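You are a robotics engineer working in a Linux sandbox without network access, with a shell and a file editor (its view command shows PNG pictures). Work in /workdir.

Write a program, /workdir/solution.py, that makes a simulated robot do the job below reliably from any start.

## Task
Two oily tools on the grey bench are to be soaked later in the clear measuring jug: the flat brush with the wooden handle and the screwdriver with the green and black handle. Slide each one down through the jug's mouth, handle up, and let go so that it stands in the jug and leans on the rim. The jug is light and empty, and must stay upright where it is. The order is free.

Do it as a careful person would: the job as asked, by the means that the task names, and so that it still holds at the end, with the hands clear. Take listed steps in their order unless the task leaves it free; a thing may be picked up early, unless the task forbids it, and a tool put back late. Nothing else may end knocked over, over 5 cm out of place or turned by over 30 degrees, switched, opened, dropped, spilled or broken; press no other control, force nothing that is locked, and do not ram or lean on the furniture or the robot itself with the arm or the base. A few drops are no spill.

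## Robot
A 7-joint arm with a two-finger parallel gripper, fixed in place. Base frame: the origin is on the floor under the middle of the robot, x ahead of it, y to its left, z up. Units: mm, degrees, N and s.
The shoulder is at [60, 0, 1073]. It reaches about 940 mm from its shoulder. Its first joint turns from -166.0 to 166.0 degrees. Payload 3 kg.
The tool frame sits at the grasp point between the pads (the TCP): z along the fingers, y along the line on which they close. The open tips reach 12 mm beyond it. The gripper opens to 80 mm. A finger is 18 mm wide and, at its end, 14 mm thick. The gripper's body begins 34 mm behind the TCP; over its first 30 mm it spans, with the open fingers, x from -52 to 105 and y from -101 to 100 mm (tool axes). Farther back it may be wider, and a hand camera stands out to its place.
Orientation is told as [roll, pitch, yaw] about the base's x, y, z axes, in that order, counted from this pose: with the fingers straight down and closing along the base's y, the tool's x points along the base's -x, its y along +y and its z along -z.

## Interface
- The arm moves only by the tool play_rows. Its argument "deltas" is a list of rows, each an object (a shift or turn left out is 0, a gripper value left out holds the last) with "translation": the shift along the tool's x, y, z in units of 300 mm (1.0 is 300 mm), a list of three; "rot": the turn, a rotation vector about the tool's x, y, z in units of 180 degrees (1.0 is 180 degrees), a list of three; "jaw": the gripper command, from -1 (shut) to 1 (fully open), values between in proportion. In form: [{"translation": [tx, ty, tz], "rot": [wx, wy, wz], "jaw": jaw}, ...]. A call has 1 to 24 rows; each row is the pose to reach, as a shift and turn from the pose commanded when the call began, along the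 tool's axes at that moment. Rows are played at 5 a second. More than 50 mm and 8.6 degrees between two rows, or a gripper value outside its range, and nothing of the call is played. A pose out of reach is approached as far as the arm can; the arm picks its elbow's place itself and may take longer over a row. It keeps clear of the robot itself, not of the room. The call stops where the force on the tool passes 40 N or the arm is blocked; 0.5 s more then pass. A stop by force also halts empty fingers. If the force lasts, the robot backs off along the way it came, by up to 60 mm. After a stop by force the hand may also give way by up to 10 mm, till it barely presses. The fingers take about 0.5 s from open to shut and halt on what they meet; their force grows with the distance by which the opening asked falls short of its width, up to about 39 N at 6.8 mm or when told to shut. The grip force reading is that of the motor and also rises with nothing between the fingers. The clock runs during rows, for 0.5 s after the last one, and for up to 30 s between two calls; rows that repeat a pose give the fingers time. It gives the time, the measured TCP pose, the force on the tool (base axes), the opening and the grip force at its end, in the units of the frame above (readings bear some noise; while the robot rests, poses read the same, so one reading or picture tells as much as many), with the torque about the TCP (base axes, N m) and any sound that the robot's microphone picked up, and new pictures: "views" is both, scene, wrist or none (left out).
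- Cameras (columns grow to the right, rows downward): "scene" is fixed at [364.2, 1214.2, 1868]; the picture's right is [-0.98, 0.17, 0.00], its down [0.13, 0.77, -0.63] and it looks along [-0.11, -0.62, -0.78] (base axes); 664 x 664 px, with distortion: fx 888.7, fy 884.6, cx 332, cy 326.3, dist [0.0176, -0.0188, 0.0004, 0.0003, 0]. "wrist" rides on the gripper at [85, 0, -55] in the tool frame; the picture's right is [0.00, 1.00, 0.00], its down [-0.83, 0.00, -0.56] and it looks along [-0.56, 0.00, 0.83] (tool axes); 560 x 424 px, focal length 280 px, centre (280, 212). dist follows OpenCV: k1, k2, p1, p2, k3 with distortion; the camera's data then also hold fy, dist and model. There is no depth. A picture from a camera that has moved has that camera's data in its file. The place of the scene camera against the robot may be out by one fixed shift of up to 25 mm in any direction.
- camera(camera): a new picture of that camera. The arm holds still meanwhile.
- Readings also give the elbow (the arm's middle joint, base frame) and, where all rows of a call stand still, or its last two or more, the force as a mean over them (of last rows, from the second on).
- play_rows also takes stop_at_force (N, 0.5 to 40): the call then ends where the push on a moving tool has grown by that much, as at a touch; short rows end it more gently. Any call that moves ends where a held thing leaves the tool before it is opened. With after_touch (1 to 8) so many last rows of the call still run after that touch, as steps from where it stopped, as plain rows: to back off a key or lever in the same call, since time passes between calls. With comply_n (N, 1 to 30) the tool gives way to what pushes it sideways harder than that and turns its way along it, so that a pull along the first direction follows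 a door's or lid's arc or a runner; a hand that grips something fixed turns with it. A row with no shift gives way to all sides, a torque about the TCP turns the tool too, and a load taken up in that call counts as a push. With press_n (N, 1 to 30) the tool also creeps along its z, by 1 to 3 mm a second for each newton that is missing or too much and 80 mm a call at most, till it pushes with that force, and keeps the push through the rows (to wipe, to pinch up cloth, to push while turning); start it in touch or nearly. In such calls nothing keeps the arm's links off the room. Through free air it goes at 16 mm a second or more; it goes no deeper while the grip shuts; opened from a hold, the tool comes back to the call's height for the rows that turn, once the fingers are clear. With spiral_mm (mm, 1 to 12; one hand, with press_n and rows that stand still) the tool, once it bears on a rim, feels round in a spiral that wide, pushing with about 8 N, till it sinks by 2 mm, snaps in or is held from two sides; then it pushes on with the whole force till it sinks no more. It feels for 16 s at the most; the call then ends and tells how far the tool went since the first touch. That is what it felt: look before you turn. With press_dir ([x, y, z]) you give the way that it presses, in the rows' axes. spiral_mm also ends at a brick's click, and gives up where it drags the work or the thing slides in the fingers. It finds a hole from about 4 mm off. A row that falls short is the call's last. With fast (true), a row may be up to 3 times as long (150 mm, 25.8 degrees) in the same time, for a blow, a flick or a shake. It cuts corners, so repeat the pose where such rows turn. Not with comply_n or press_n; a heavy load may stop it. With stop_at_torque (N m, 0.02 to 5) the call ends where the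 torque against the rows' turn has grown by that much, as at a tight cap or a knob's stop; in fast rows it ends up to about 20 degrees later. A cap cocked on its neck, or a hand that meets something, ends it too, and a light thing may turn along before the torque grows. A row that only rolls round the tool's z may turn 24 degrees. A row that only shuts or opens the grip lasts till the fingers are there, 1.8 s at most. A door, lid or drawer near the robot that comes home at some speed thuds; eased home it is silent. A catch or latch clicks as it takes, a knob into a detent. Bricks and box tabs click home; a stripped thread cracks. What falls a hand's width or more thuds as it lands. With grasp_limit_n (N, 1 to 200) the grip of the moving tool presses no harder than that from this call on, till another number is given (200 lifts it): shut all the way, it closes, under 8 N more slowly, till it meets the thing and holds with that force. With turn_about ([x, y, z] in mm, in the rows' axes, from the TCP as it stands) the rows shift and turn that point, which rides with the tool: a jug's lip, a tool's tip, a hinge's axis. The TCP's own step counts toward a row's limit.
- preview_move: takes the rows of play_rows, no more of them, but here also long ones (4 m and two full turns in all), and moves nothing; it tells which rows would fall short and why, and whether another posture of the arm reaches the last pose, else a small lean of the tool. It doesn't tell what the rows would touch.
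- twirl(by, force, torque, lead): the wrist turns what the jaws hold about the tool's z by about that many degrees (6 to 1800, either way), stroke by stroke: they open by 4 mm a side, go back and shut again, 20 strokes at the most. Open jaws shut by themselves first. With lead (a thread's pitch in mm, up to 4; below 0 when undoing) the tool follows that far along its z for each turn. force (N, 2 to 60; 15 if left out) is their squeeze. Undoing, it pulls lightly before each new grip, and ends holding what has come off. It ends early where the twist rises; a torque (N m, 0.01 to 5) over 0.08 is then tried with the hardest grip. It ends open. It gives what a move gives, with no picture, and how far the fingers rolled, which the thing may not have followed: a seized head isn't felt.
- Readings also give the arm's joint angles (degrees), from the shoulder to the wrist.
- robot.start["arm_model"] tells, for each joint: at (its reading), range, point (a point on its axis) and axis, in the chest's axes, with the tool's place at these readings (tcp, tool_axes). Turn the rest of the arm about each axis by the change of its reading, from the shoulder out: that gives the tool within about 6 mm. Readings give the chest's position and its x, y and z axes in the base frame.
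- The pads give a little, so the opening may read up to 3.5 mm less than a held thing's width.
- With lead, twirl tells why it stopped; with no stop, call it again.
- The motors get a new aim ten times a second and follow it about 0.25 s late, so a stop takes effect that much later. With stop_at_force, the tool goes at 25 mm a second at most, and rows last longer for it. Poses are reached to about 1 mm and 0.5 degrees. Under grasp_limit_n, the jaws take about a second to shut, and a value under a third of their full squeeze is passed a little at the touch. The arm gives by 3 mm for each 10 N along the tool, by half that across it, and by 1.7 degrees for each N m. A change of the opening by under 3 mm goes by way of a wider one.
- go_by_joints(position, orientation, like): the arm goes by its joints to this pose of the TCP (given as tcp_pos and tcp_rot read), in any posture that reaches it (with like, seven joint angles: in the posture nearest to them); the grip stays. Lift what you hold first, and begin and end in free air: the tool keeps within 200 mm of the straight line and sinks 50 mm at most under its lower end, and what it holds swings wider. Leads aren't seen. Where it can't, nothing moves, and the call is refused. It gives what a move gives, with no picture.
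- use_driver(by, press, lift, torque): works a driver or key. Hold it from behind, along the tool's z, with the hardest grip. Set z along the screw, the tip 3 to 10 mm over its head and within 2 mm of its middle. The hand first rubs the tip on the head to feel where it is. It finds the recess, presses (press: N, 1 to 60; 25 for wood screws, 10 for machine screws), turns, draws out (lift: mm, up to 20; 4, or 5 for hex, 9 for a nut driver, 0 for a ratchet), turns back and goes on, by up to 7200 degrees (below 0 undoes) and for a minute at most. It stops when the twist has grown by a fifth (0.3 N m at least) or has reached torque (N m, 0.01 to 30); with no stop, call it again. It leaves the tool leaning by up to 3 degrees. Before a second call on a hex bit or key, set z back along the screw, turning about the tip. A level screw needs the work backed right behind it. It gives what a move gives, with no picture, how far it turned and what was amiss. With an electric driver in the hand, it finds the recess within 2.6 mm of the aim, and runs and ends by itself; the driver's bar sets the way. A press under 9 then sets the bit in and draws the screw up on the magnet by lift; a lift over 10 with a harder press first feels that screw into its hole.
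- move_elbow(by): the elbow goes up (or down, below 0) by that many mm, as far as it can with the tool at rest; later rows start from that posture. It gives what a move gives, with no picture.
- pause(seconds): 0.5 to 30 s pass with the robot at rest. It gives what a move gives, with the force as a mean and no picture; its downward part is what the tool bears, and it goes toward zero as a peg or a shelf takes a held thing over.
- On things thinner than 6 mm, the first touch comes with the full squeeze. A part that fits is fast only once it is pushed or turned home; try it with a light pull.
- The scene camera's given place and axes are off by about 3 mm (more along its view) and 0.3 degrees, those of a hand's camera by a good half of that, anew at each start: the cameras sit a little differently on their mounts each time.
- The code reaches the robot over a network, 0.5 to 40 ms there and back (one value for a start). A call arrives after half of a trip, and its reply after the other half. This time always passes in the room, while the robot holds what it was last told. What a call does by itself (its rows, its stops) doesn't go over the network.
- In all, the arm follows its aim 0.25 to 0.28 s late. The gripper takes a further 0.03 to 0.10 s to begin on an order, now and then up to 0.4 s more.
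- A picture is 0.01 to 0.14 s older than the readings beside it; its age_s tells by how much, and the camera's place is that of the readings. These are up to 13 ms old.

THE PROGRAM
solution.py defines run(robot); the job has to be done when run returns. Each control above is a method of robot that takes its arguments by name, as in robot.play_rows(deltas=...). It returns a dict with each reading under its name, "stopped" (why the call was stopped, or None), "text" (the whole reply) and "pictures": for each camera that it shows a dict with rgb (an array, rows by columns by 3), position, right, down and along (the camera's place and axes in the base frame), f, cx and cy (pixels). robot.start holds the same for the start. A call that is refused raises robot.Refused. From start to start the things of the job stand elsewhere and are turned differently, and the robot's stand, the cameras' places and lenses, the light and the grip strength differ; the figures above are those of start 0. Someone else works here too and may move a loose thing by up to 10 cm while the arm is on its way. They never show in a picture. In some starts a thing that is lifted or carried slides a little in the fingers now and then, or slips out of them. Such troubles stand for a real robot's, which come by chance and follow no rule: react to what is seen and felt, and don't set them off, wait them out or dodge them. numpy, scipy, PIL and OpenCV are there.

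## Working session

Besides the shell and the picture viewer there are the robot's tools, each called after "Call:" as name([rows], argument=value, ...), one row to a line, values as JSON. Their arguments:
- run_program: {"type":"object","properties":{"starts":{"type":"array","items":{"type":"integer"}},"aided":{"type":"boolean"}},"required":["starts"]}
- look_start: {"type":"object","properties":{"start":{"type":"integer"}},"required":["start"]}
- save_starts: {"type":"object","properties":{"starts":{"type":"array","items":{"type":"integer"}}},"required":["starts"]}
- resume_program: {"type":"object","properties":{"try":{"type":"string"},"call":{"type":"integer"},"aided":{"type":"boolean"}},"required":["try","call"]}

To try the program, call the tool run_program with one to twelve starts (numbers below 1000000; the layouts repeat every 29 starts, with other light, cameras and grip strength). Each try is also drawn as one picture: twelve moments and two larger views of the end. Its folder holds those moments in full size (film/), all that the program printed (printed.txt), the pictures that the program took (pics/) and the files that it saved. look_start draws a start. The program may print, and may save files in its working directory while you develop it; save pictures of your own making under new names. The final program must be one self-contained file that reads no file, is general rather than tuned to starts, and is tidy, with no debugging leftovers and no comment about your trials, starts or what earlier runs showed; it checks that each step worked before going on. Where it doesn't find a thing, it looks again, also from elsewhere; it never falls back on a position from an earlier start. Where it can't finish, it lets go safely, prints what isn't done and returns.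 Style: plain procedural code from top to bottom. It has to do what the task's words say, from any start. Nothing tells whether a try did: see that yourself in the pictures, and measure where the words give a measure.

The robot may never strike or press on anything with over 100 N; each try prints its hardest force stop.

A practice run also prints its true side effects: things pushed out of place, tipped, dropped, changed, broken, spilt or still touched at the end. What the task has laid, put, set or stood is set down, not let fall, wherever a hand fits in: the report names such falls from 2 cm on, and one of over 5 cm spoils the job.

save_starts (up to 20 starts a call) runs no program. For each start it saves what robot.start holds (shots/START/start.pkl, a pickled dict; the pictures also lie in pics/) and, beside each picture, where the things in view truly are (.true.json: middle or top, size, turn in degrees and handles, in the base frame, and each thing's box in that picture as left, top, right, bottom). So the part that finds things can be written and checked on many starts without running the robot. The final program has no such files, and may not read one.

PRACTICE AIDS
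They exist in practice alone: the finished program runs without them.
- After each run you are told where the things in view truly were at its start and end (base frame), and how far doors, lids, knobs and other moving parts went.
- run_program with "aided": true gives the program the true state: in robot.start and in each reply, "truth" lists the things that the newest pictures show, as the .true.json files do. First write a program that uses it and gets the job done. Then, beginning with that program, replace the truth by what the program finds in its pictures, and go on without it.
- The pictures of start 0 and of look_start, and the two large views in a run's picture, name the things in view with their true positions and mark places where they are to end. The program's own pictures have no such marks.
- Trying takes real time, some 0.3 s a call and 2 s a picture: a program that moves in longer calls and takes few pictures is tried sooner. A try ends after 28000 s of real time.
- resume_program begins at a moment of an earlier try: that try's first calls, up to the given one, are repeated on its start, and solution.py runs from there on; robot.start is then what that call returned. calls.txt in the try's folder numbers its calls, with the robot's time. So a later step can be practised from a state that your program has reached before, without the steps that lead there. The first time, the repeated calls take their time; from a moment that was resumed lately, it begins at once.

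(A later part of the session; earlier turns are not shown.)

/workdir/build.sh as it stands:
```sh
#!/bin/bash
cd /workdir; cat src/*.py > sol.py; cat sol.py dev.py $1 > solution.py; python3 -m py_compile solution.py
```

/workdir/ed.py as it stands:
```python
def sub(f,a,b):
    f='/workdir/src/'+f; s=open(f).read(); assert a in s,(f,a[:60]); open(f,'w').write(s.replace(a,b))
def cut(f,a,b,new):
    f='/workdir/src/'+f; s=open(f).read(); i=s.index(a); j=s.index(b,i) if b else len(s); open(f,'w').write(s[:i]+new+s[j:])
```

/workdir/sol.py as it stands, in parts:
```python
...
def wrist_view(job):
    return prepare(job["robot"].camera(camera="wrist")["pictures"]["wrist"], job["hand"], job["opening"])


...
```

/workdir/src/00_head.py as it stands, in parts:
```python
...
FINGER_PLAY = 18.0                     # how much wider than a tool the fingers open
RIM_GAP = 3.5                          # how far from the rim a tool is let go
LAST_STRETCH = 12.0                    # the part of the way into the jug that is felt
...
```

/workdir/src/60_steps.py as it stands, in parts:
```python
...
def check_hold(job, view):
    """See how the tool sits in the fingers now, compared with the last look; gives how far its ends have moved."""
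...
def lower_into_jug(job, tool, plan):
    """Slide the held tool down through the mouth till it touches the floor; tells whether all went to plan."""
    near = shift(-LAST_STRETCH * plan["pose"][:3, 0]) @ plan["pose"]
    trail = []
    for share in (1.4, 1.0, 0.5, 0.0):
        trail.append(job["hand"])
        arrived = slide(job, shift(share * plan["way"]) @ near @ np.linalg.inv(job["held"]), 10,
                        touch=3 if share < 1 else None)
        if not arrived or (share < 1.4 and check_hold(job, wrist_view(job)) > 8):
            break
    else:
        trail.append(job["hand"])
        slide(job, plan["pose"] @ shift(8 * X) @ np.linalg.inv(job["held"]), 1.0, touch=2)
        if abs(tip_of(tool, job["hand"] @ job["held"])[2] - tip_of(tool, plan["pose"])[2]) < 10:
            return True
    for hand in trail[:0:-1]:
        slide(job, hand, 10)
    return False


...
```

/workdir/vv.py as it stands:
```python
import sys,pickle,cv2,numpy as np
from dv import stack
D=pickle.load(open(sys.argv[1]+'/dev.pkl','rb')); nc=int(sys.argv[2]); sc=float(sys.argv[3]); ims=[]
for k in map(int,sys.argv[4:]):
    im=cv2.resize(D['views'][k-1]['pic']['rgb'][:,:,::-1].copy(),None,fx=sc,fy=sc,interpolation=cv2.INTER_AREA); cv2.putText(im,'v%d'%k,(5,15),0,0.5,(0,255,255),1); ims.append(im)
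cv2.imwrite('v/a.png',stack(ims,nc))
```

View /workdir/runs/011_start0/film.png

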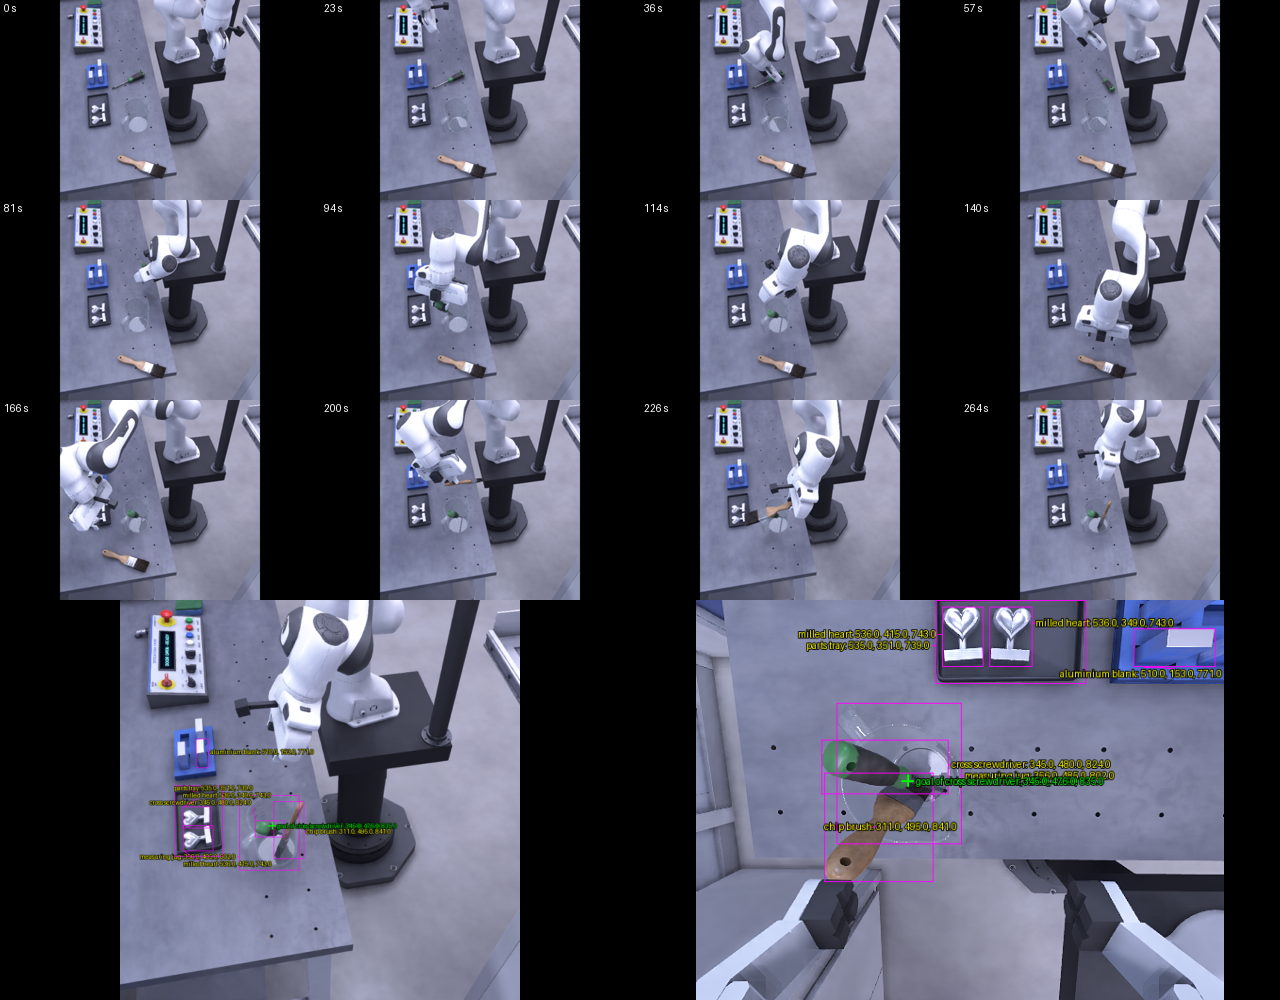

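```bash
cd /workdir && python3 - <<'EOF'
from ed import *
sub('00_head.py','RIM_GAP = 3.5 ','RIM_GAP = 5.5 ')
sub('60_steps.py','check_hold(job, wrist_view(job)) > 8):','check_hold(job, wrist_view(job)) > 12):')
EOF
./build.sh
```

```text
(no output)
```

Call:
run_program(starts=[1,2,4,5,8,9], aided=true)

```text
start 1: the program ran to its end; ended at 1200 s after 732 calls; force stops 0; side effects: none; picture: runs/012_start1/film.png
truly, at the start (base frame, mm): chip brush middle [539.0, 714.0, 738.0], turned -8.0 degrees; measuring jug middle [408.0, 329.0, 802.0], turned -74.0 degrees; cross screwdriver middle [387.0, 96.0, 745.0], turned 66.0 degrees; aluminium blank middle [557.0, 197.0, 771.0], turned -90.0 degrees; aluminium blank middle [557.0, 282.0, 771.0], turned -90.0 degrees; aluminium blank middle [607.0, 282.0, 771.0], turned -90.0 degrees
truly, at the end (base frame, mm): chip brush middle [546.0, 682.0, 738.0], turned -30.0 degrees; measuring jug middle [408.0, 329.0, 802.0], turned -74.0 degrees; cross screwdriver middle [416.0, 352.0, 829.0], turned -152.0 degrees; milled heart middle [583.0, 544.0, 743.0], turned -86.0 degrees; milled heart middle [583.0, 478.0, 743.0], turned -93.0 degrees; parts tray middle [582.0, 480.0, 739.0], turned -89.0 degrees; aluminium blank middle [557.0, 282.0, 771.0], turned -90.0 degrees
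truly, parts that move: light switch turns from 0 (shut) to 60 (open) degrees: 60 at the start, 60 to 60 on the way, 60 at the end; main switch turns from 0 (shut) to 90 (open) degrees: 90 at the start, 90 to 90 on the way, 90 at the end; vice switch turns from 0 (shut) to 60 (open) degrees: 0 at the start, 0 to 0 on the way, 0 at the end; program switch turns from 0 (shut) to 60 (open) degrees: 0 at the start, 0 to 0 on the way, 0 at the end; table button slides from 0 (shut) to 4 (open) mm: -0 at the start, -0 to -0 on the way, -0 at the end; reset button slides from 0 (shut) to 4 (open) mm: -0 at the start, -0 to -0 on the way, -0 at the end; stop button slides from 0 (shut) to 4 (open) mm: -0 at the start, -0 to -0 on the way, -0 at the end; start button slides from 0 (shut) to 4 (open) mm: -0 at the start, -0 to -0 on the way, -0 at the end
Trouble: the brush did not go into the jug.
Trouble: the brush did not go into the jug.
Trouble: the brush did not go into the jug.
Trouble: the brush did not go into the jug.
Trouble: the brush did not go into the jug.
Trouble: the handle of the brush cannot be reached.
Trouble: the handle of the brush cannot be reached.
Trouble: the handle of the brush cannot be reached.
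Trouble: the handle of the brush cannot be reached.

start 2: the program ran to its end; ended at 387 s after 235 calls; force stops 0; side effects: none; picture: runs/012_start2/film.png
truly, at the start (base frame, mm): chip brush middle [481.0, 710.0, 738.0], turned -126.0 degrees; measuring jug middle [301.0, 438.0, 802.0], turned 41.0 degrees; cross screwdriver middle [429.0, -35.0, 745.0], turned -76.0 degrees; aluminium blank middle [553.0, 97.0, 771.0], turned -90.0 degrees; main switch middle [602.0, -58.0, 795.0], turned to 90.0 degrees (shut 0.0, open 90.0); light switch middle [528.0, -55.0, 782.0], turned to 60.0 degrees (shut 0.0, open 60.0); aluminium blank middle [553.0, 182.0, 771.0], turned -90.0 degrees; aluminium blank middle [603.0, 182.0, 771.0], turned -90.0 degrees; vice switch middle [528.0, -125.0, 782.0], turned to 0.0 degrees (shut 0.0, open 60.0); blank rack middle [578.0, 140.0, 741.0], turned -90.0 degrees; program switch middle [528.0, -200.0, 782.0], turned to 0.0 degrees (shut 0.0, open 60.0)
truly, at the end (base frame, mm): chip brush middle [262.0, 406.0, 835.0], turned 26.0 degrees; measuring jug middle [301.0, 438.0, 802.0], turned 41.0 degrees; cross screwdriver middle [287.0, 431.0, 824.0], turned -48.0 degrees; milled heart middle [579.0, 378.0, 743.0], turned -93.0 degrees; milled heart middle [579.0, 444.0, 743.0], turned -86.0 degrees; parts tray middle [578.0, 380.0, 739.0], turned -89.0 degrees
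truly, parts that move: main switch turns from 0 (shut) to 90 (open) degrees: 90 at the start, 90 to 90 on the way, 90 at the end; light switch turns from 0 (shut) to 60 (open) degrees: 60 at the start, 60 to 60 on the way, 60 at the end; vice switch turns from 0 (shut) to 60 (open) degrees: 0 at the start, 0 to 0 on the way, 0 at the end; program switch turns from 0 (shut) to 60 (open) degrees: 0 at the start, 0 to 0 on the way, 0 at the end; table button slides from 0 (shut) to 4 (open) mm: -0 at the start, -0 to -0 on the way, -0 at the end; reset button slides from 0 (shut) to 4 (open) mm: -0 at the start, -0 to -0 on the way, -0 at the end; stop button slides from 0 (shut) to 4 (open) mm: -0 at the start, -0 to -0 on the way, -0 at the end; emergency stop slides from 0 (shut) to 8 (open) mm: 0 at the start, 0 to 0 on the way, 0 at the end
Trouble: the screwdriver slipped out of the fingers.
Trouble: the brush no longer lies where it lay.
Trouble: the brush slipped out of the fingers.
Trouble: the brush slipped out of the fingers.
Both tools stand in the jug.

start 4: the program ran to its end; ended at 961 s after 679 calls; force stops 10, the hardest at 62 N; side effects: screwdriver on the floor; bottom drawer was changed; picture: runs/012_start4/film.png
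truly, at the start (base frame, mm): chip brush middle [514.0, 362.0, 738.0], turned 70.0 degrees; measuring jug middle [584.0, 126.0, 802.0], turned 171.0 degrees; cross screwdriver middle [909.0, -45.0, 745.0], turned -161.0 degrees
truly, at the end (base frame, mm): chip brush middle [514.0, 362.0, 738.0], turned 70.0 degrees; measuring jug middle [584.0, 126.0, 802.0], turned 171.0 degrees; cross screwdriver middle [291.0, -220.0, 15.0], turned 173.0 degrees
truly, parts that move: bottom store drawer slides from 0 (shut) to 540 (open) mm: 540 at the start, 507.8 to 540 on the way, 507.8 at the end
Trouble: the arm was stopped on its way.
Trouble: the arm was stopped on its way.
Trouble: the arm was stopped on its way.
Trouble: the arm was stopped on its way.
Trouble: the arm was stopped on its way.
Trouble: the screwdriver slipped out of the fingers.
Trouble: the arm was stopped on its way.
Trouble: the arm was stopped on its way.
Trouble: the arm was stopped on its way.
Trouble: the arm was stopped on its way.

start 5: the program ran to its end; ended at 317 s after 195 calls; force stops 0; side effects: none; picture: runs/012_start5/film.png
truly, at the start (base frame, mm): chip brush middle [489.0, 686.0, 738.0], turned -142.0 degrees; measuring jug middle [331.0, 352.0, 802.0], turned -92.0 degrees; cross screwdriver middle [504.0, -45.0, 745.0], turned -176.0 degrees
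truly, at the end (base frame, mm): chip brush middle [315.0, 400.0, 839.0], turned -59.0 degrees; measuring jug middle [331.0, 352.0, 802.0], turned -92.0 degrees; cross screwdriver middle [336.0, 367.0, 824.0], turned -149.0 degrees
truly, parts that move: main switch turns from 0 (shut) to 90 (open) degrees: 90 at the start, 90 to 90 on the way, 90 at the end; light switch turns from 0 (shut) to 60 (open) degrees: 60 at the start, 60 to 60 on the way, 60 at the end; vice switch turns from 0 (shut) to 60 (open) degrees: 0 at the start, 0 to 0 on the way, 0 at the end; program switch turns from 0 (shut) to 60 (open) degrees: 0 at the start, 0 to 0 on the way, 0 at the end; table button slides from 0 (shut) to 4 (open) mm: -0 at the start, -0 to -0 on the way, -0 at the end; reset button slides from 0 (shut) to 4 (open) mm: -0 at the start, -0 to -0 on the way, -0 at the end; stop button slides from 0 (shut) to 4 (open) mm: -0 at the start, -0 to -0 on the way, -0 at the end
Trouble: the brush slipped out of the fingers.
Trouble: the hand did not get to where it should.
Both tools stand in the jug.

start 8: the program ran to its end; ended at 1049 s after 719 calls; force stops 0; side effects: chip brush on the floor; chip brush was dropped, not set down; picture: runs/012_start8/film.png
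truly, at the start (base frame, mm): chip brush middle [366.0, 586.0, 738.0], turned -113.0 degrees; measuring jug middle [613.0, 683.0, 802.0], turned 20.0 degrees; cross screwdriver middle [414.0, 28.0, 745.0], turned -12.0 degrees; light switch middle [578.0, -55.0, 782.0], turned to 60.0 degrees (shut 0.0, open 60.0); vice switch middle [578.0, -125.0, 782.0], turned to 0.0 degrees (shut 0.0, open 60.0); main switch middle [652.0, -58.0, 795.0], turned to 90.0 degrees (shut 0.0, open 90.0); program switch middle [578.0, -200.0, 782.0], turned to 0.0 degrees (shut 0.0, open 60.0)
truly, at the end (base frame, mm): chip brush middle [-169.0, 268.0, 32.0], turned 117.0 degrees; measuring jug middle [609.0, 682.0, 802.0], turned 22.0 degrees; cross screwdriver middle [589.0, 687.0, 821.0], turned -11.0 degrees; start button middle [579.0, -407.0, 775.0], slid to -0.0 (shut 0.0, open 4.0); stop button middle [579.0, -362.0, 775.0], slid to -0.0 (shut 0.0, open 4.0); reset button middle [579.0, -317.0, 775.0], slid to -0.0 (shut 0.0, open 4.0)
truly, parts that move: light switch turns from 0 (shut) to 60 (open) degrees: 60 at the start, 60 to 60 on the way, 60 at the end; vice switch turns from 0 (shut) to 60 (open) degrees: 0 at the start, 0 to 0 on the way, 0 at the end; main switch turns from 0 (shut) to 90 (open) degrees: 90 at the start, 90 to 90 on the way, 90 at the end; program switch turns from 0 (shut) to 60 (open) degrees: 0 at the start, 0 to 0 on the way, 0 at the end; table button slides from 0 (shut) to 4 (open) mm: -0 at the start, -0 to -0 on the way, -0 at the end; reset button slides from 0 (shut) to 4 (open) mm: -0 at the start, -0 to -0 on the way, -0 at the end; stop button slides from 0 (shut) to 4 (open) mm: -0 at the start, -0 to -0 on the way,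 -0 at the end; emergency stop slides from 0 (shut) to 8 (open) mm: 0 at the start, 0 to 0 on the way, 0 at the end
Trouble: the screwdriver no longer lies where it lay.
Trouble: the brush did not go into the jug.
Trouble: the hand did not get to where it should.
Trouble: the brush was not found.
Trouble: the brush was not found.
Trouble: the brush was not found.
Trouble: the brush was not found.
Trouble: the brush was not found.
Trouble: the brush was not found.

start 9: the program ran to its end; ended at 320 s after 190 calls; force stops 0; side effects: chip brush is still touched; picture: runs/012_start9/film.png
truly, at the start (base frame, mm): chip brush middle [665.0, 493.0, 738.0], turned 12.0 degrees; measuring jug middle [326.0, 367.0, 802.0], turned 151.0 degrees; cross screwdriver middle [523.0, 34.0, 745.0], turned 88.0 degrees; light switch middle [528.0, -155.0, 782.0], turned to 60.0 degrees (shut 0.0, open 60.0)
truly, at the end (base frame, mm): chip brush middle [419.0, 356.0, 1049.0], turned -180.0 degrees; measuring jug middle [335.0, 361.0, 802.0], turned 162.0 degrees; milled heart middle [628.0, 344.0, 743.0], turned -86.0 degrees; milled heart middle [628.0, 278.0, 743.0], turned -93.0 degrees; parts tray middle [627.0, 280.0, 739.0], turned -89.0 degrees
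truly, parts that move: light switch turns from 0 (shut) to 60 (open) degrees: 60 at the start, 60 to 60 on the way, 60 at the end; main switch turns from 0 (shut) to 90 (open) degrees: 90 at the start, 90 to 90 on the way, 90 at the end; vice switch turns from 0 (shut) to 60 (open) degrees: 0 at the start, 0 to 0 on the way, 0 at the end; program switch turns from 0 (shut) to 60 (open) degrees: 0 at the start, 0 to 0 on the way, 0 at the end; table button slides from 0 (shut) to 4 (open) mm: -0 at the start, -0 to -0 on the way, -0 at the end; reset button slides from 0 (shut) to 4 (open) mm: -0 at the start, -0 to -0 on the way, -0 at the end; stop button slides from 0 (shut) to 4 (open) mm: -0 at the start, -0 to -0 on the way, -0 at the end
Trouble: the brush did not go into the jug.
Trouble: there is no clear way for the arm.
Trouble: there is no clear way for the arm.
Trouble: there is no clear way for the arm.
Trouble: there is no clear way for the arm.
Trouble: there is no clear way for the arm.
Trouble: there is no clear way for the arm.
Trouble: there is no clear way for the arm.
Trouble: there is no clear way for the arm.
```

```bash
cd /workdir; cut -c1-170 runs/012_start4/dev.txt | grep -v -e standing -e ' grips' | head -42; echo; grep -n -B8 slipped runs/012_start4/dev.txt | cut -c1-200
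```

```text
  0.0  lying screwdriver 0.85 ([1003, -16], -161) err mid [3.9, 2.8, -2.4] dir [-0.4, -3.5]
  0.0  lying brush 0.95 ([466, 256], 69) err mid [-6.4, 7.5, 0.5] dir [-0.6, 0.0]
  0.0  jug v0 n1 0.17 [589, 120] 170 err [-9.1, -4.1] -1
  9.9 survey [721, 164] v4 t3.5
  9.9  jug v4 n4 0.16 [600, 124] 95 err [2.2, 0.6] -76
 21.5    slide short 2.5 [0, 8, -5, 110, 21, 78, 47]
 21.5 survey [600, 124] v8 t3.6
 21.5  jug v8 n4 0.13 [598, 123] 100 err [0.2, -0.4] -71
 32.9 survey [489, 178] v12 t4.1
 32.9  jug v12 n4 0.13 [598, 127] -90 err [-0.7, 3.1] 99
 45.4 survey [489, -178] v16 t4.0
 45.4  jug v16 n4 0.06 [596, 123] 5 err [-2.7, -0.6] -166
 59.1 survey [260, 450] v20 t3.9
 59.1  jug v20 n4 0.07 [456, 353] 20 err [-142.3, 229.6] -151
 70.8 survey [788, 139] v24 t4.5
 70.8  jug v24 n4 0.16 [601, 124] 90 err [2.5, 0.2] -81
 83.6 survey [601, 124] v28 t4.3
 83.6  jug v28 n4 0.14 [599, 124] 100 err [0.5, 0.2] -71
 94.7 survey [599, 124] v32 t4.0
 94.7  jug v32 n4 0.15 [599, 124] 100 err [0.5, 0.2] -71
107.8 survey [599, 124] v36 t3.8
107.8  jug v36 n4 0.14 [599, 124] 110 err [0.5, 0.2] -61
120.2 survey [566, 566] v40 t3.4
120.2  jug v40 n4 0.06 [493, 473] 45 err [-105.6, 349.0] -126
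133.1    stop 98 play_rows stopped in row 5: the force on the tool passed its limit at 52 N (the readings are from after the stop); the c [-4.3, 7.3, 4.5]
133.1    slide short 17.8 [-36, 33, -7, 75, 27, 78, 70]
133.1 survey [725, -338] v44 t4.1
133.1  jug v44 n4 0.04 [576, -172] 10 err [-22.3, -295.8] -161
138.3    stop 100 go_by_joints the force on the tool passed its limit at 62 N (the readings are from after the stop); the commanded pose is n [1.6, 1.6, 0.1]
138.3    posture off [-78, 8, 1, 110, 16, 81, 38] [-37, 29, -7, 81, 23, 78, 62]
138.3 PRINT Trouble: the arm was stopped on its way.
138.3  jug v44 n1 0.17 [589, 120] 170 err [-9.1, -4.1] -1
148.8 survey [721, 164] v48 t4.4
148.8  jug v48 n4 0.16 [601, 125] -95 err [3.2, 1.6] 94
161.0 survey [601, 125] v52 t4.2
161.0  jug v52 n4 0.14 [599, 124] 75 err [1.2, 0.6] -96
174.4 survey [489, 178] v56 t4.2
174.4  jug v56 n4 0.13 [597, 125] 90 err [-1.7, 1.1] -81
187.2 survey [489, -178] v60 t4.7
187.2  jug v60 n4 0.05 [597, 123] 165 err [-1.7, -0.6] -6
201.7 survey [260, 450] v64 t4.8
201.7  jug v64 n4 0.05 [355, 294] -40 err [-243.3, 170.6] 149

151-684.9 survey [808, -34] v209 t3.8
152-684.9  lying screwdriver 0.77 ([828, 37], -104) err mid [-2.3, -2.1, -2.8] dir [-0.7, -3.5]
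153-684.9  grips [32.8, 31.4, 27.2, 20.3, 25.2] t2.0
154-684.9 take screwdriver [26.0, 0.0, 0.0] z [0.4, -0.0, -0.92] D
155-697.3  hover v210 0.67 gap 2.1 err mid [-4.2, -1.6, -2.9] dir [-0.9, -3.5]
156-701.2  holding w 33.0
157-701.2  held v211 0.93 gap 9.0 tilt 21.7 [26.7, 0.0, 8.1] err mid [-4.6, -2.3, -8.9] dir [-1.7, -2.8]
158-705.1    stop 494 play_rows stopped in row 15: the held thing left the tool; the commanded pose is now the measured one [-0.5, 0.3, -0.5]
159:705.1 PRINT Trouble: the screwdriver slipped out of the fingers.
```

View /workdir/runs/012_start4/film.png

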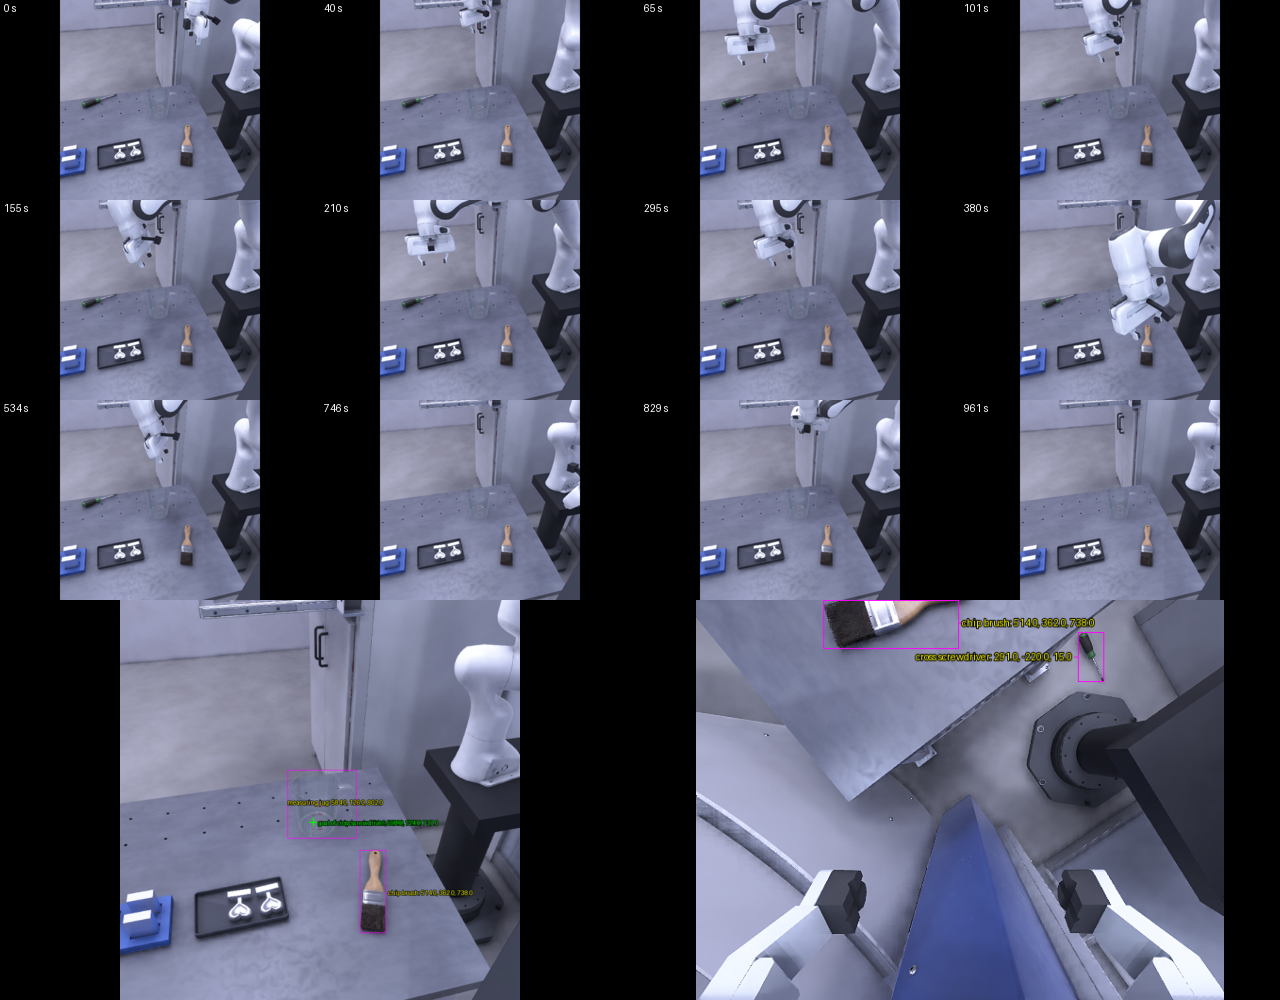

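```bash
cd /workdir && python3 vv.py runs/012_start4 3 1 5 7 210 211 41 44;  sed -n 140,150p runs/012_start4/dev.txt | cut -c1-150; sed -n 160,166p runs/012_start4/dev.txt | cut -c1-150
```

```text
634.1  jug v200 n4 0.18 [600, 125] -105 err [2.2, 1.6] 84
644.2    slide short 2.8 [-2, 20, -9, 102, 40, 46, 82]
645.7 survey [935, -39] v204 t3.3
645.7  lying screwdriver 0.75 ([1006, -11], -162) err mid [-0.9, -1.2, -2.7] dir [-0.5, -3.5]
645.7  grips [32.8, 31.4, 25.0, 20.3, 25.3] t2.1
645.7  DRAG ([822, 36], -102, '43.6') t0.7
645.7 take screwdriver [125.7, 0.0, 4.5] z [-0.2, -0.0, -0.98] D
661.2  hover v205 0.82 gap 7.7 err mid [-1.0, -1.7, -2.7] dir [3.5, -3.5]
665.3  holding w 5.3
672.7    stop 474 play_rows stopped in row 5: the force on the tool changed by as much as was asked; the commanded pose now lies on the ro [-0.2, 0.1,
672.7 open; tip [181.8, -288.2, 7.0]
714.3    slide short 2.6 [20, 13, -3, 102, -16, 83, -39]
714.3 survey [600, 125] v215 t4.2
714.3  jug v215 n4 0.12 [598, 124] 105 err [0.2, 0.6] -65
725.9    slide short 2.6 [24, 0, 2, 118, -14, 82, -30]
725.9 survey [489, 178] v219 t4.1
725.9  jug v219 n4 0.14 [597, 127] -90 err [-1.7, 3.1] 99
738.6 survey [489, -178] v223 t4.1
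```

View /workdir/v/a.png

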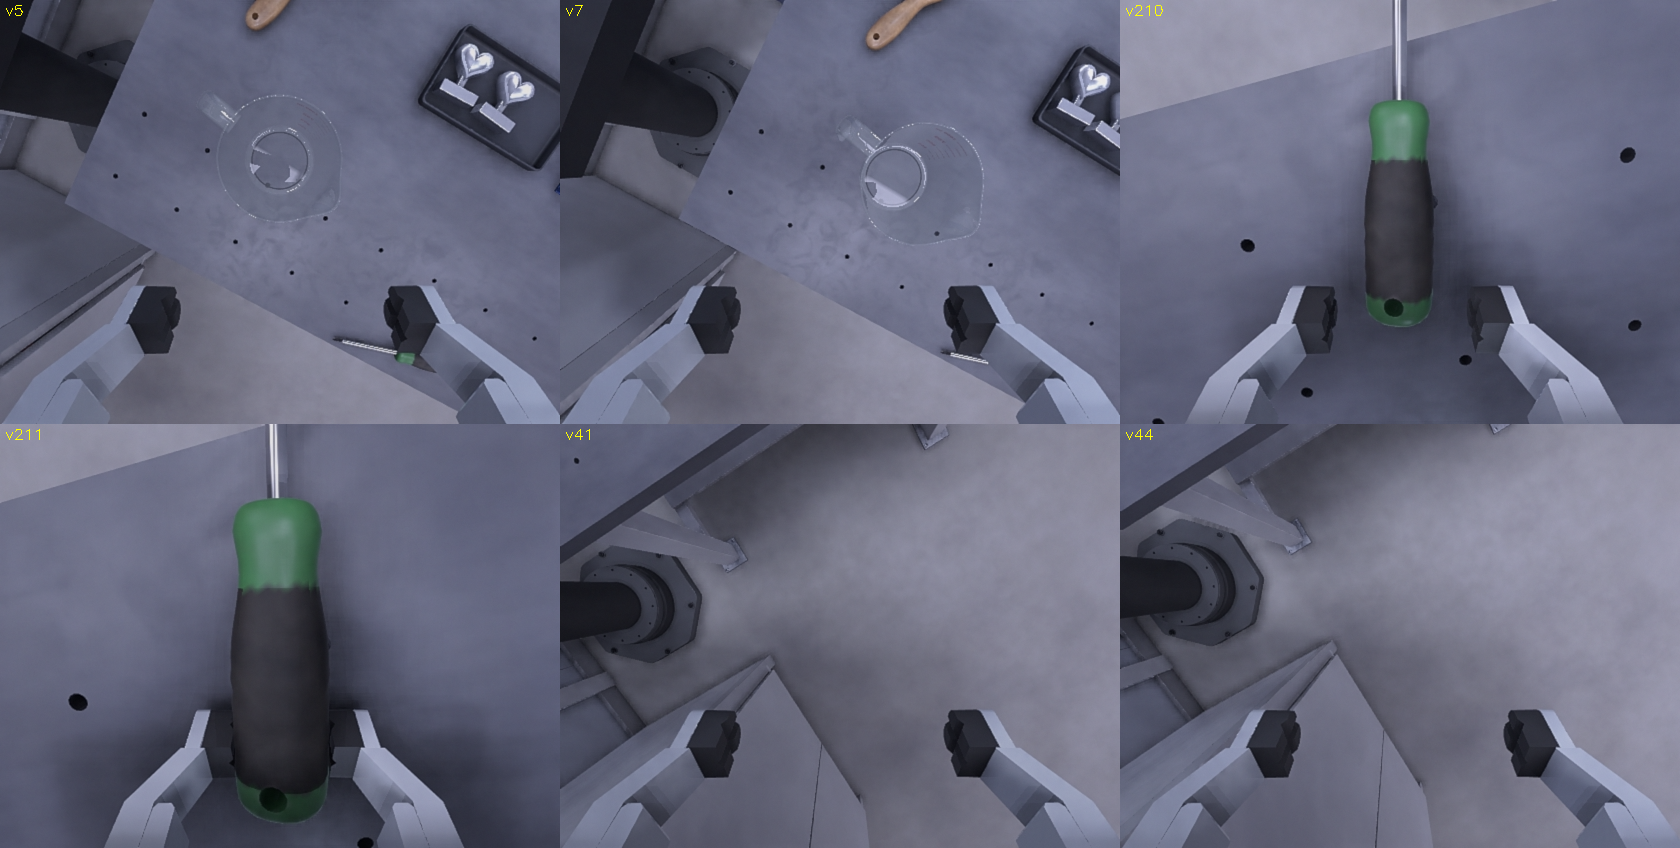

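```bash
cd /workdir && for s in 1; do echo == $s; cut -c1-150 runs/012_start$s/dev.txt | grep -v -e ' grips' -e 'survey' | sed -n 3,48p; done; echo == 8;  cut -c1-150 runs/012_start8/dev.txt | grep -v -e ' grips' -e survey | grep -B28 -A3 'did not get to'
```

```text
== 1
  0.0  jug v0 n1 0.26 [420, 332] -70 err [15.6, -10.5] 4
  9.5  jug v4 n4 0.37 [404, 343] -75 err [-0.4, 0.5] -1
 22.6  lying screwdriver 0.81 ([344, 2], 66) err mid [-1.5, 0.3, -2.7] dir [-0.3, -3.5]
 22.6  DRAG ([420, -27], 96, '58.4') t0.8
 22.6 take screwdriver [83.8, 0.0, 2.9] z [-0.45, 0.0, -0.89] U
 36.2  hover v9 0.86 gap 2.0 err mid [-1.4, -1.6, -2.7] dir [-0.4, -3.5]
 40.3  holding w 26.9
 45.3 open; tip [-3.5, -167.4, 6.8]
 57.3  lying screwdriver 0.81 ([420, -27], 96) err mid [-1.7, -0.7, -2.7] dir [-0.2, -3.5]
 57.3 take screwdriver [26.0, 0.0, 0.0] z [0.69, -0.0, -0.73] D
 72.4  hover v14 0.85 gap 2.4 err mid [-1.3, 1.1, -2.7] dir [-0.5, -3.5]
 76.3  holding w 32.5
 76.3  held v15 0.93 gap 1.6 tilt 42.8 [26.3, 0.0, 0.7] err mid [-2.5, 1.0, -3.5] dir [0.8, -2.9]
 79.9  held v16 0.94 gap 1.5 tilt 42.0 [26.7, 0.0, 1.8] err mid [-2.4, 0.7, -2.5] dir [0.7, -2.1]
 82.0    posture off [23, -2, 1, 121, 10, 83, 21] [7, -2, 18, 121, 10, 83, 21]
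 84.7  jug v18 n2 0.28 [404, 344] -75 err [-0.4, 1.5] -1
 84.7  plan 480 ('tip', [-26, -15, 5], 'lean 25 to 30', 'hand tilt 22', 'score 32.8', 'merit 13.2', 'room 5.3', 'ease 26.7') t0.4
 88.0  held v19 0.90 gap 5.0 tilt 40.3 [27.8, 0.0, 3.5] err mid [-3.9, 1.2, -2.8] dir [0.8, -0.8]
 91.5  held v20 0.90 gap 0.3 tilt 40.4 [27.9, 0.0, 3.6] err mid [-3.3, 0.7, -2.4] dir [0.6, -1.0]
 95.7  held v21 0.91 gap 0.3 tilt 40.3 [27.8, 0.0, 3.3] err mid [-3.9, 0.7, -2.0] dir [0.6, -0.9]
 99.8  held v22 0.91 gap 1.6 tilt 40.9 [27.6, 0.0, 3.3] err mid [-3.5, 0.8, -2.6] dir [0.1, -0.7]
102.3    stop 63 play_rows stopped in row 9: the force on the tool changed by as much as was asked; the commanded pose now lies on the ro [-0.9, -0.6,
102.3    slide short 13.2 [37, 9, 2, 143, -46, 5, 54]
102.3 open; tip [-24.5, -14.2, 10.2]
117.5  jug v26 n4 0.35 [404, 343] -75 err [-0.4, 0.5] -1
117.5  standing screwdriver 0.92 tip [-18, -6, 5] lean 23 to 27 err mid [-2.5, -1.0, -5.1] dir [-0.3, -5.9] t0.2
129.9  lying brush 0.95 ([425, 729], -7) err mid [-4.9, 1.0, 0.5] dir [0.9, 0.0]
129.9  DRAG ([425, 684], -7, '38.6') t0.4
129.9 take brush [14.0, 0.0, 7.8] z [0.71, -0.0, -0.71] D
146.1  hover v31 0.94 gap 2.4 err mid [-2.9, 2.0, 0.5] dir [0.7, 0.0]
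150.4  holding w 28.7
155.6 open; tip [240.1, 314.3, 9.3]
167.6  lying brush 0.95 ([427, 686], -7) err mid [-3.7, 1.8, 0.5] dir [0.4, 0.0]
167.6 take brush [30.0, 0.0, 8.0] z [0.64, -0.0, -0.77] D
180.1  hover v36 0.95 gap 0.7 err mid [-3.1, 2.2, 0.5] dir [0.3, 0.0]
184.2  holding w 29.9
184.2  held v37 0.96 gap 7.8 tilt 43.5 [26.9, -0.0, 3.5] err mid [-1.6, 2.3, 0.8] dir [1.4, -3.3]
187.8  held v38 0.96 gap 0.3 tilt 43.4 [26.9, -0.0, 3.5] err mid [-1.9, 2.3, 0.4] dir [1.4, -3.4]
192.5  jug v40 n2 0.28 [405, 343] -75 err [0.6, 0.5] -1
192.5  plan 50 ('tip', [6, -10, 6], 'lean 13 to -60', 'hand tilt 63', 'score 26.5', 'merit 8.3', 'room 12.0', 'ease 40.1') t0.1
198.8  held v41 0.92 gap 3.3 tilt 44.2 [26.6, -0.0, 4.4] err mid [-1.7, 2.1, -1.7] dir [1.8, -4.8]
202.1  held v42 0.91 gap 3.1 tilt 44.2 [26.8, -0.0, 4.5] err mid [-1.4, 2.5, -1.8] dir [2.0, -4.5]
206.0  held v43 0.91 gap 4.7 tilt 44.8 [26.0, -0.0, 4.0] err mid [-1.3, 2.3, -2.3] dir [1.8, -5.2]
209.9  held v44 0.69 gap 49.9 tilt 59.5 [23.4, 0.0, 3.9] err mid [3.7, 1.5, -23.2] dir [1.0, -19.4]
217.2  held v45 0.92 gap 48.5 tilt 45.3 [25.8, -0.0, 3.6] err mid [-0.9, 2.4, -2.2] dir [2.1, -5.8]
224.9  jug v47 n2 0.31 [405, 343] -75 err [0.6, 0.5] -1
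== 8
235.7  held v48 0.48 gap 133.6 tilt 40.6 [13.4, -0.0, 2.3] err mid [31.9, 0.6, -50.6] dir [-0.0, -37.2]
243.2  held v49 0.93 gap 138.0 tilt -2.7 [32.3, 0.0, 11.3] err mid [-2.3, 1.0, -2.2] dir [0.8, 2.2]
252.2  jug v51 n2 0.31 [598, 678] 20 err [2.5, 0.6] -1
252.2  plan 60 ('tip', [0, -12, 6], 'lean 13 to -90', 'hand tilt 106', 'score 19.3', 'merit 8.3', 'room 12.0', 'ease 34.5') t0.1
260.4    slide short 3.0 [12, 40, 35, 89, 112, 58, -143]
260.4  held v52 0.93 gap 0.9 tilt -2.9 [32.6, 0.0, 12.1] err mid [-2.5, 1.3, -2.6] dir [1.0, 2.7]
263.8    slide short 3.0 [13, 45, 34, 88, 112, 60, -147]
263.8  held v53 0.93 gap 1.2 tilt -2.8 [32.7, 0.0, 12.3] err mid [-2.3, 0.7, -3.4] dir [0.6, 2.4]
267.8  held v54 0.93 gap 1.2 tilt -3.2 [32.4, 0.0, 12.3] err mid [-2.6, 1.2, -2.9] dir [0.8, 2.6]
271.8    slide short 2.5 [17, 62, 30, 80, 110, 65, -155]
271.8  held v55 0.54 gap 197.3 tilt 61.5 [12.2, -0.0, -4.5] err mid [54.6, 1.1, -63.6] dir [0.8, -50.6]
279.3  held v56 0.93 gap 198.6 tilt -2.2 [30.1, 0.0, 9.2] err mid [0.4, 0.4, -1.4] dir [0.2, 1.9]
288.5  jug v58 n2 0.28 [598, 677] 20 err [2.4, 0.8] -2
288.5  plan 60 ('tip', [0, -12, 6], 'lean 13 to -90', 'hand tilt 105', 'score 19.3', 'merit 8.3', 'room 12.0', 'ease 35.0') t0.0
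296.5  held v59 0.93 gap 2.6 tilt -1.9 [31.2, 0.0, 10.5] err mid [-2.0, 1.3, -2.0] dir [1.0, 1.7]
299.9  held v60 0.92 gap 3.1 tilt -2.2 [32.4, 0.0, 11.2] err mid [-2.7, 0.9, -2.8] dir [0.9, 1.7]
303.9  held v61 0.92 gap 2.2 tilt -2.2 [31.6, 0.0, 10.8] err mid [-1.4, 1.2, -2.5] dir [0.8, 1.9]
307.9  held v62 0.55 gap 195.3 tilt 60.7 [12.3, -0.0, -5.6] err mid [54.2, 0.7, -62.3] dir [0.6, -50.4]
315.4  held v63 0.92 gap 187.5 tilt 1.0 [31.2, 0.0, 6.7] err mid [-1.7, 0.2, -2.4] dir [0.0, -0.9]
325.9  jug v65 n2 0.25 [598, 677] 20 err [2.4, 0.8] -2
325.9  plan 60 ('tip', [0, -12, 6], 'lean 13 to -90', 'hand tilt 102', 'score 19.9', 'merit 8.3', 'room 12.0', 'ease 36.1') t0.0
334.2  held v66 0.91 gap 1.4 tilt 0.6 [31.3, 0.0, 7.9] err mid [-2.1, 0.7, -3.3] dir [0.2, -0.9]
337.6  held v67 0.91 gap 0.7 tilt 1.0 [31.6, 0.0, 7.2] err mid [-2.0, 0.5, -3.1] dir [0.1, -1.3]
341.6  held v68 0.90 gap 4.3 tilt -0.8 [30.4, 0.0, 8.3] err mid [-0.7, 0.4, -1.8] dir [0.1, 0.6]
345.5  held v69 0.64 gap 259.7 tilt 88.8 [18.8, -0.0, -14.1] err mid [84.1, 1.0, -65.7] dir [0.8, -57.3]
353.0    slide short 2.5 [11, 39, 37, 88, 109, 53, -140]
353.0 PRINT Trouble: the brush did not go into the jug.
360.0    slide short 4.5 [68, 68, -6, 49, -4, 136, -9]
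360.0 PRINT Trouble: the hand did not get to where it should.
363.8    stop 217 play_rows stopped in row 3: the force on the tool changed by as much as was asked; the commanded pose now lies on the ro [-0.3, -0.8
363.8    slide short 251.5 [67, 79, -5, 30, -5, 144, -10]
363.8 open; tip [-350.9, -377.6, 86.2]
```

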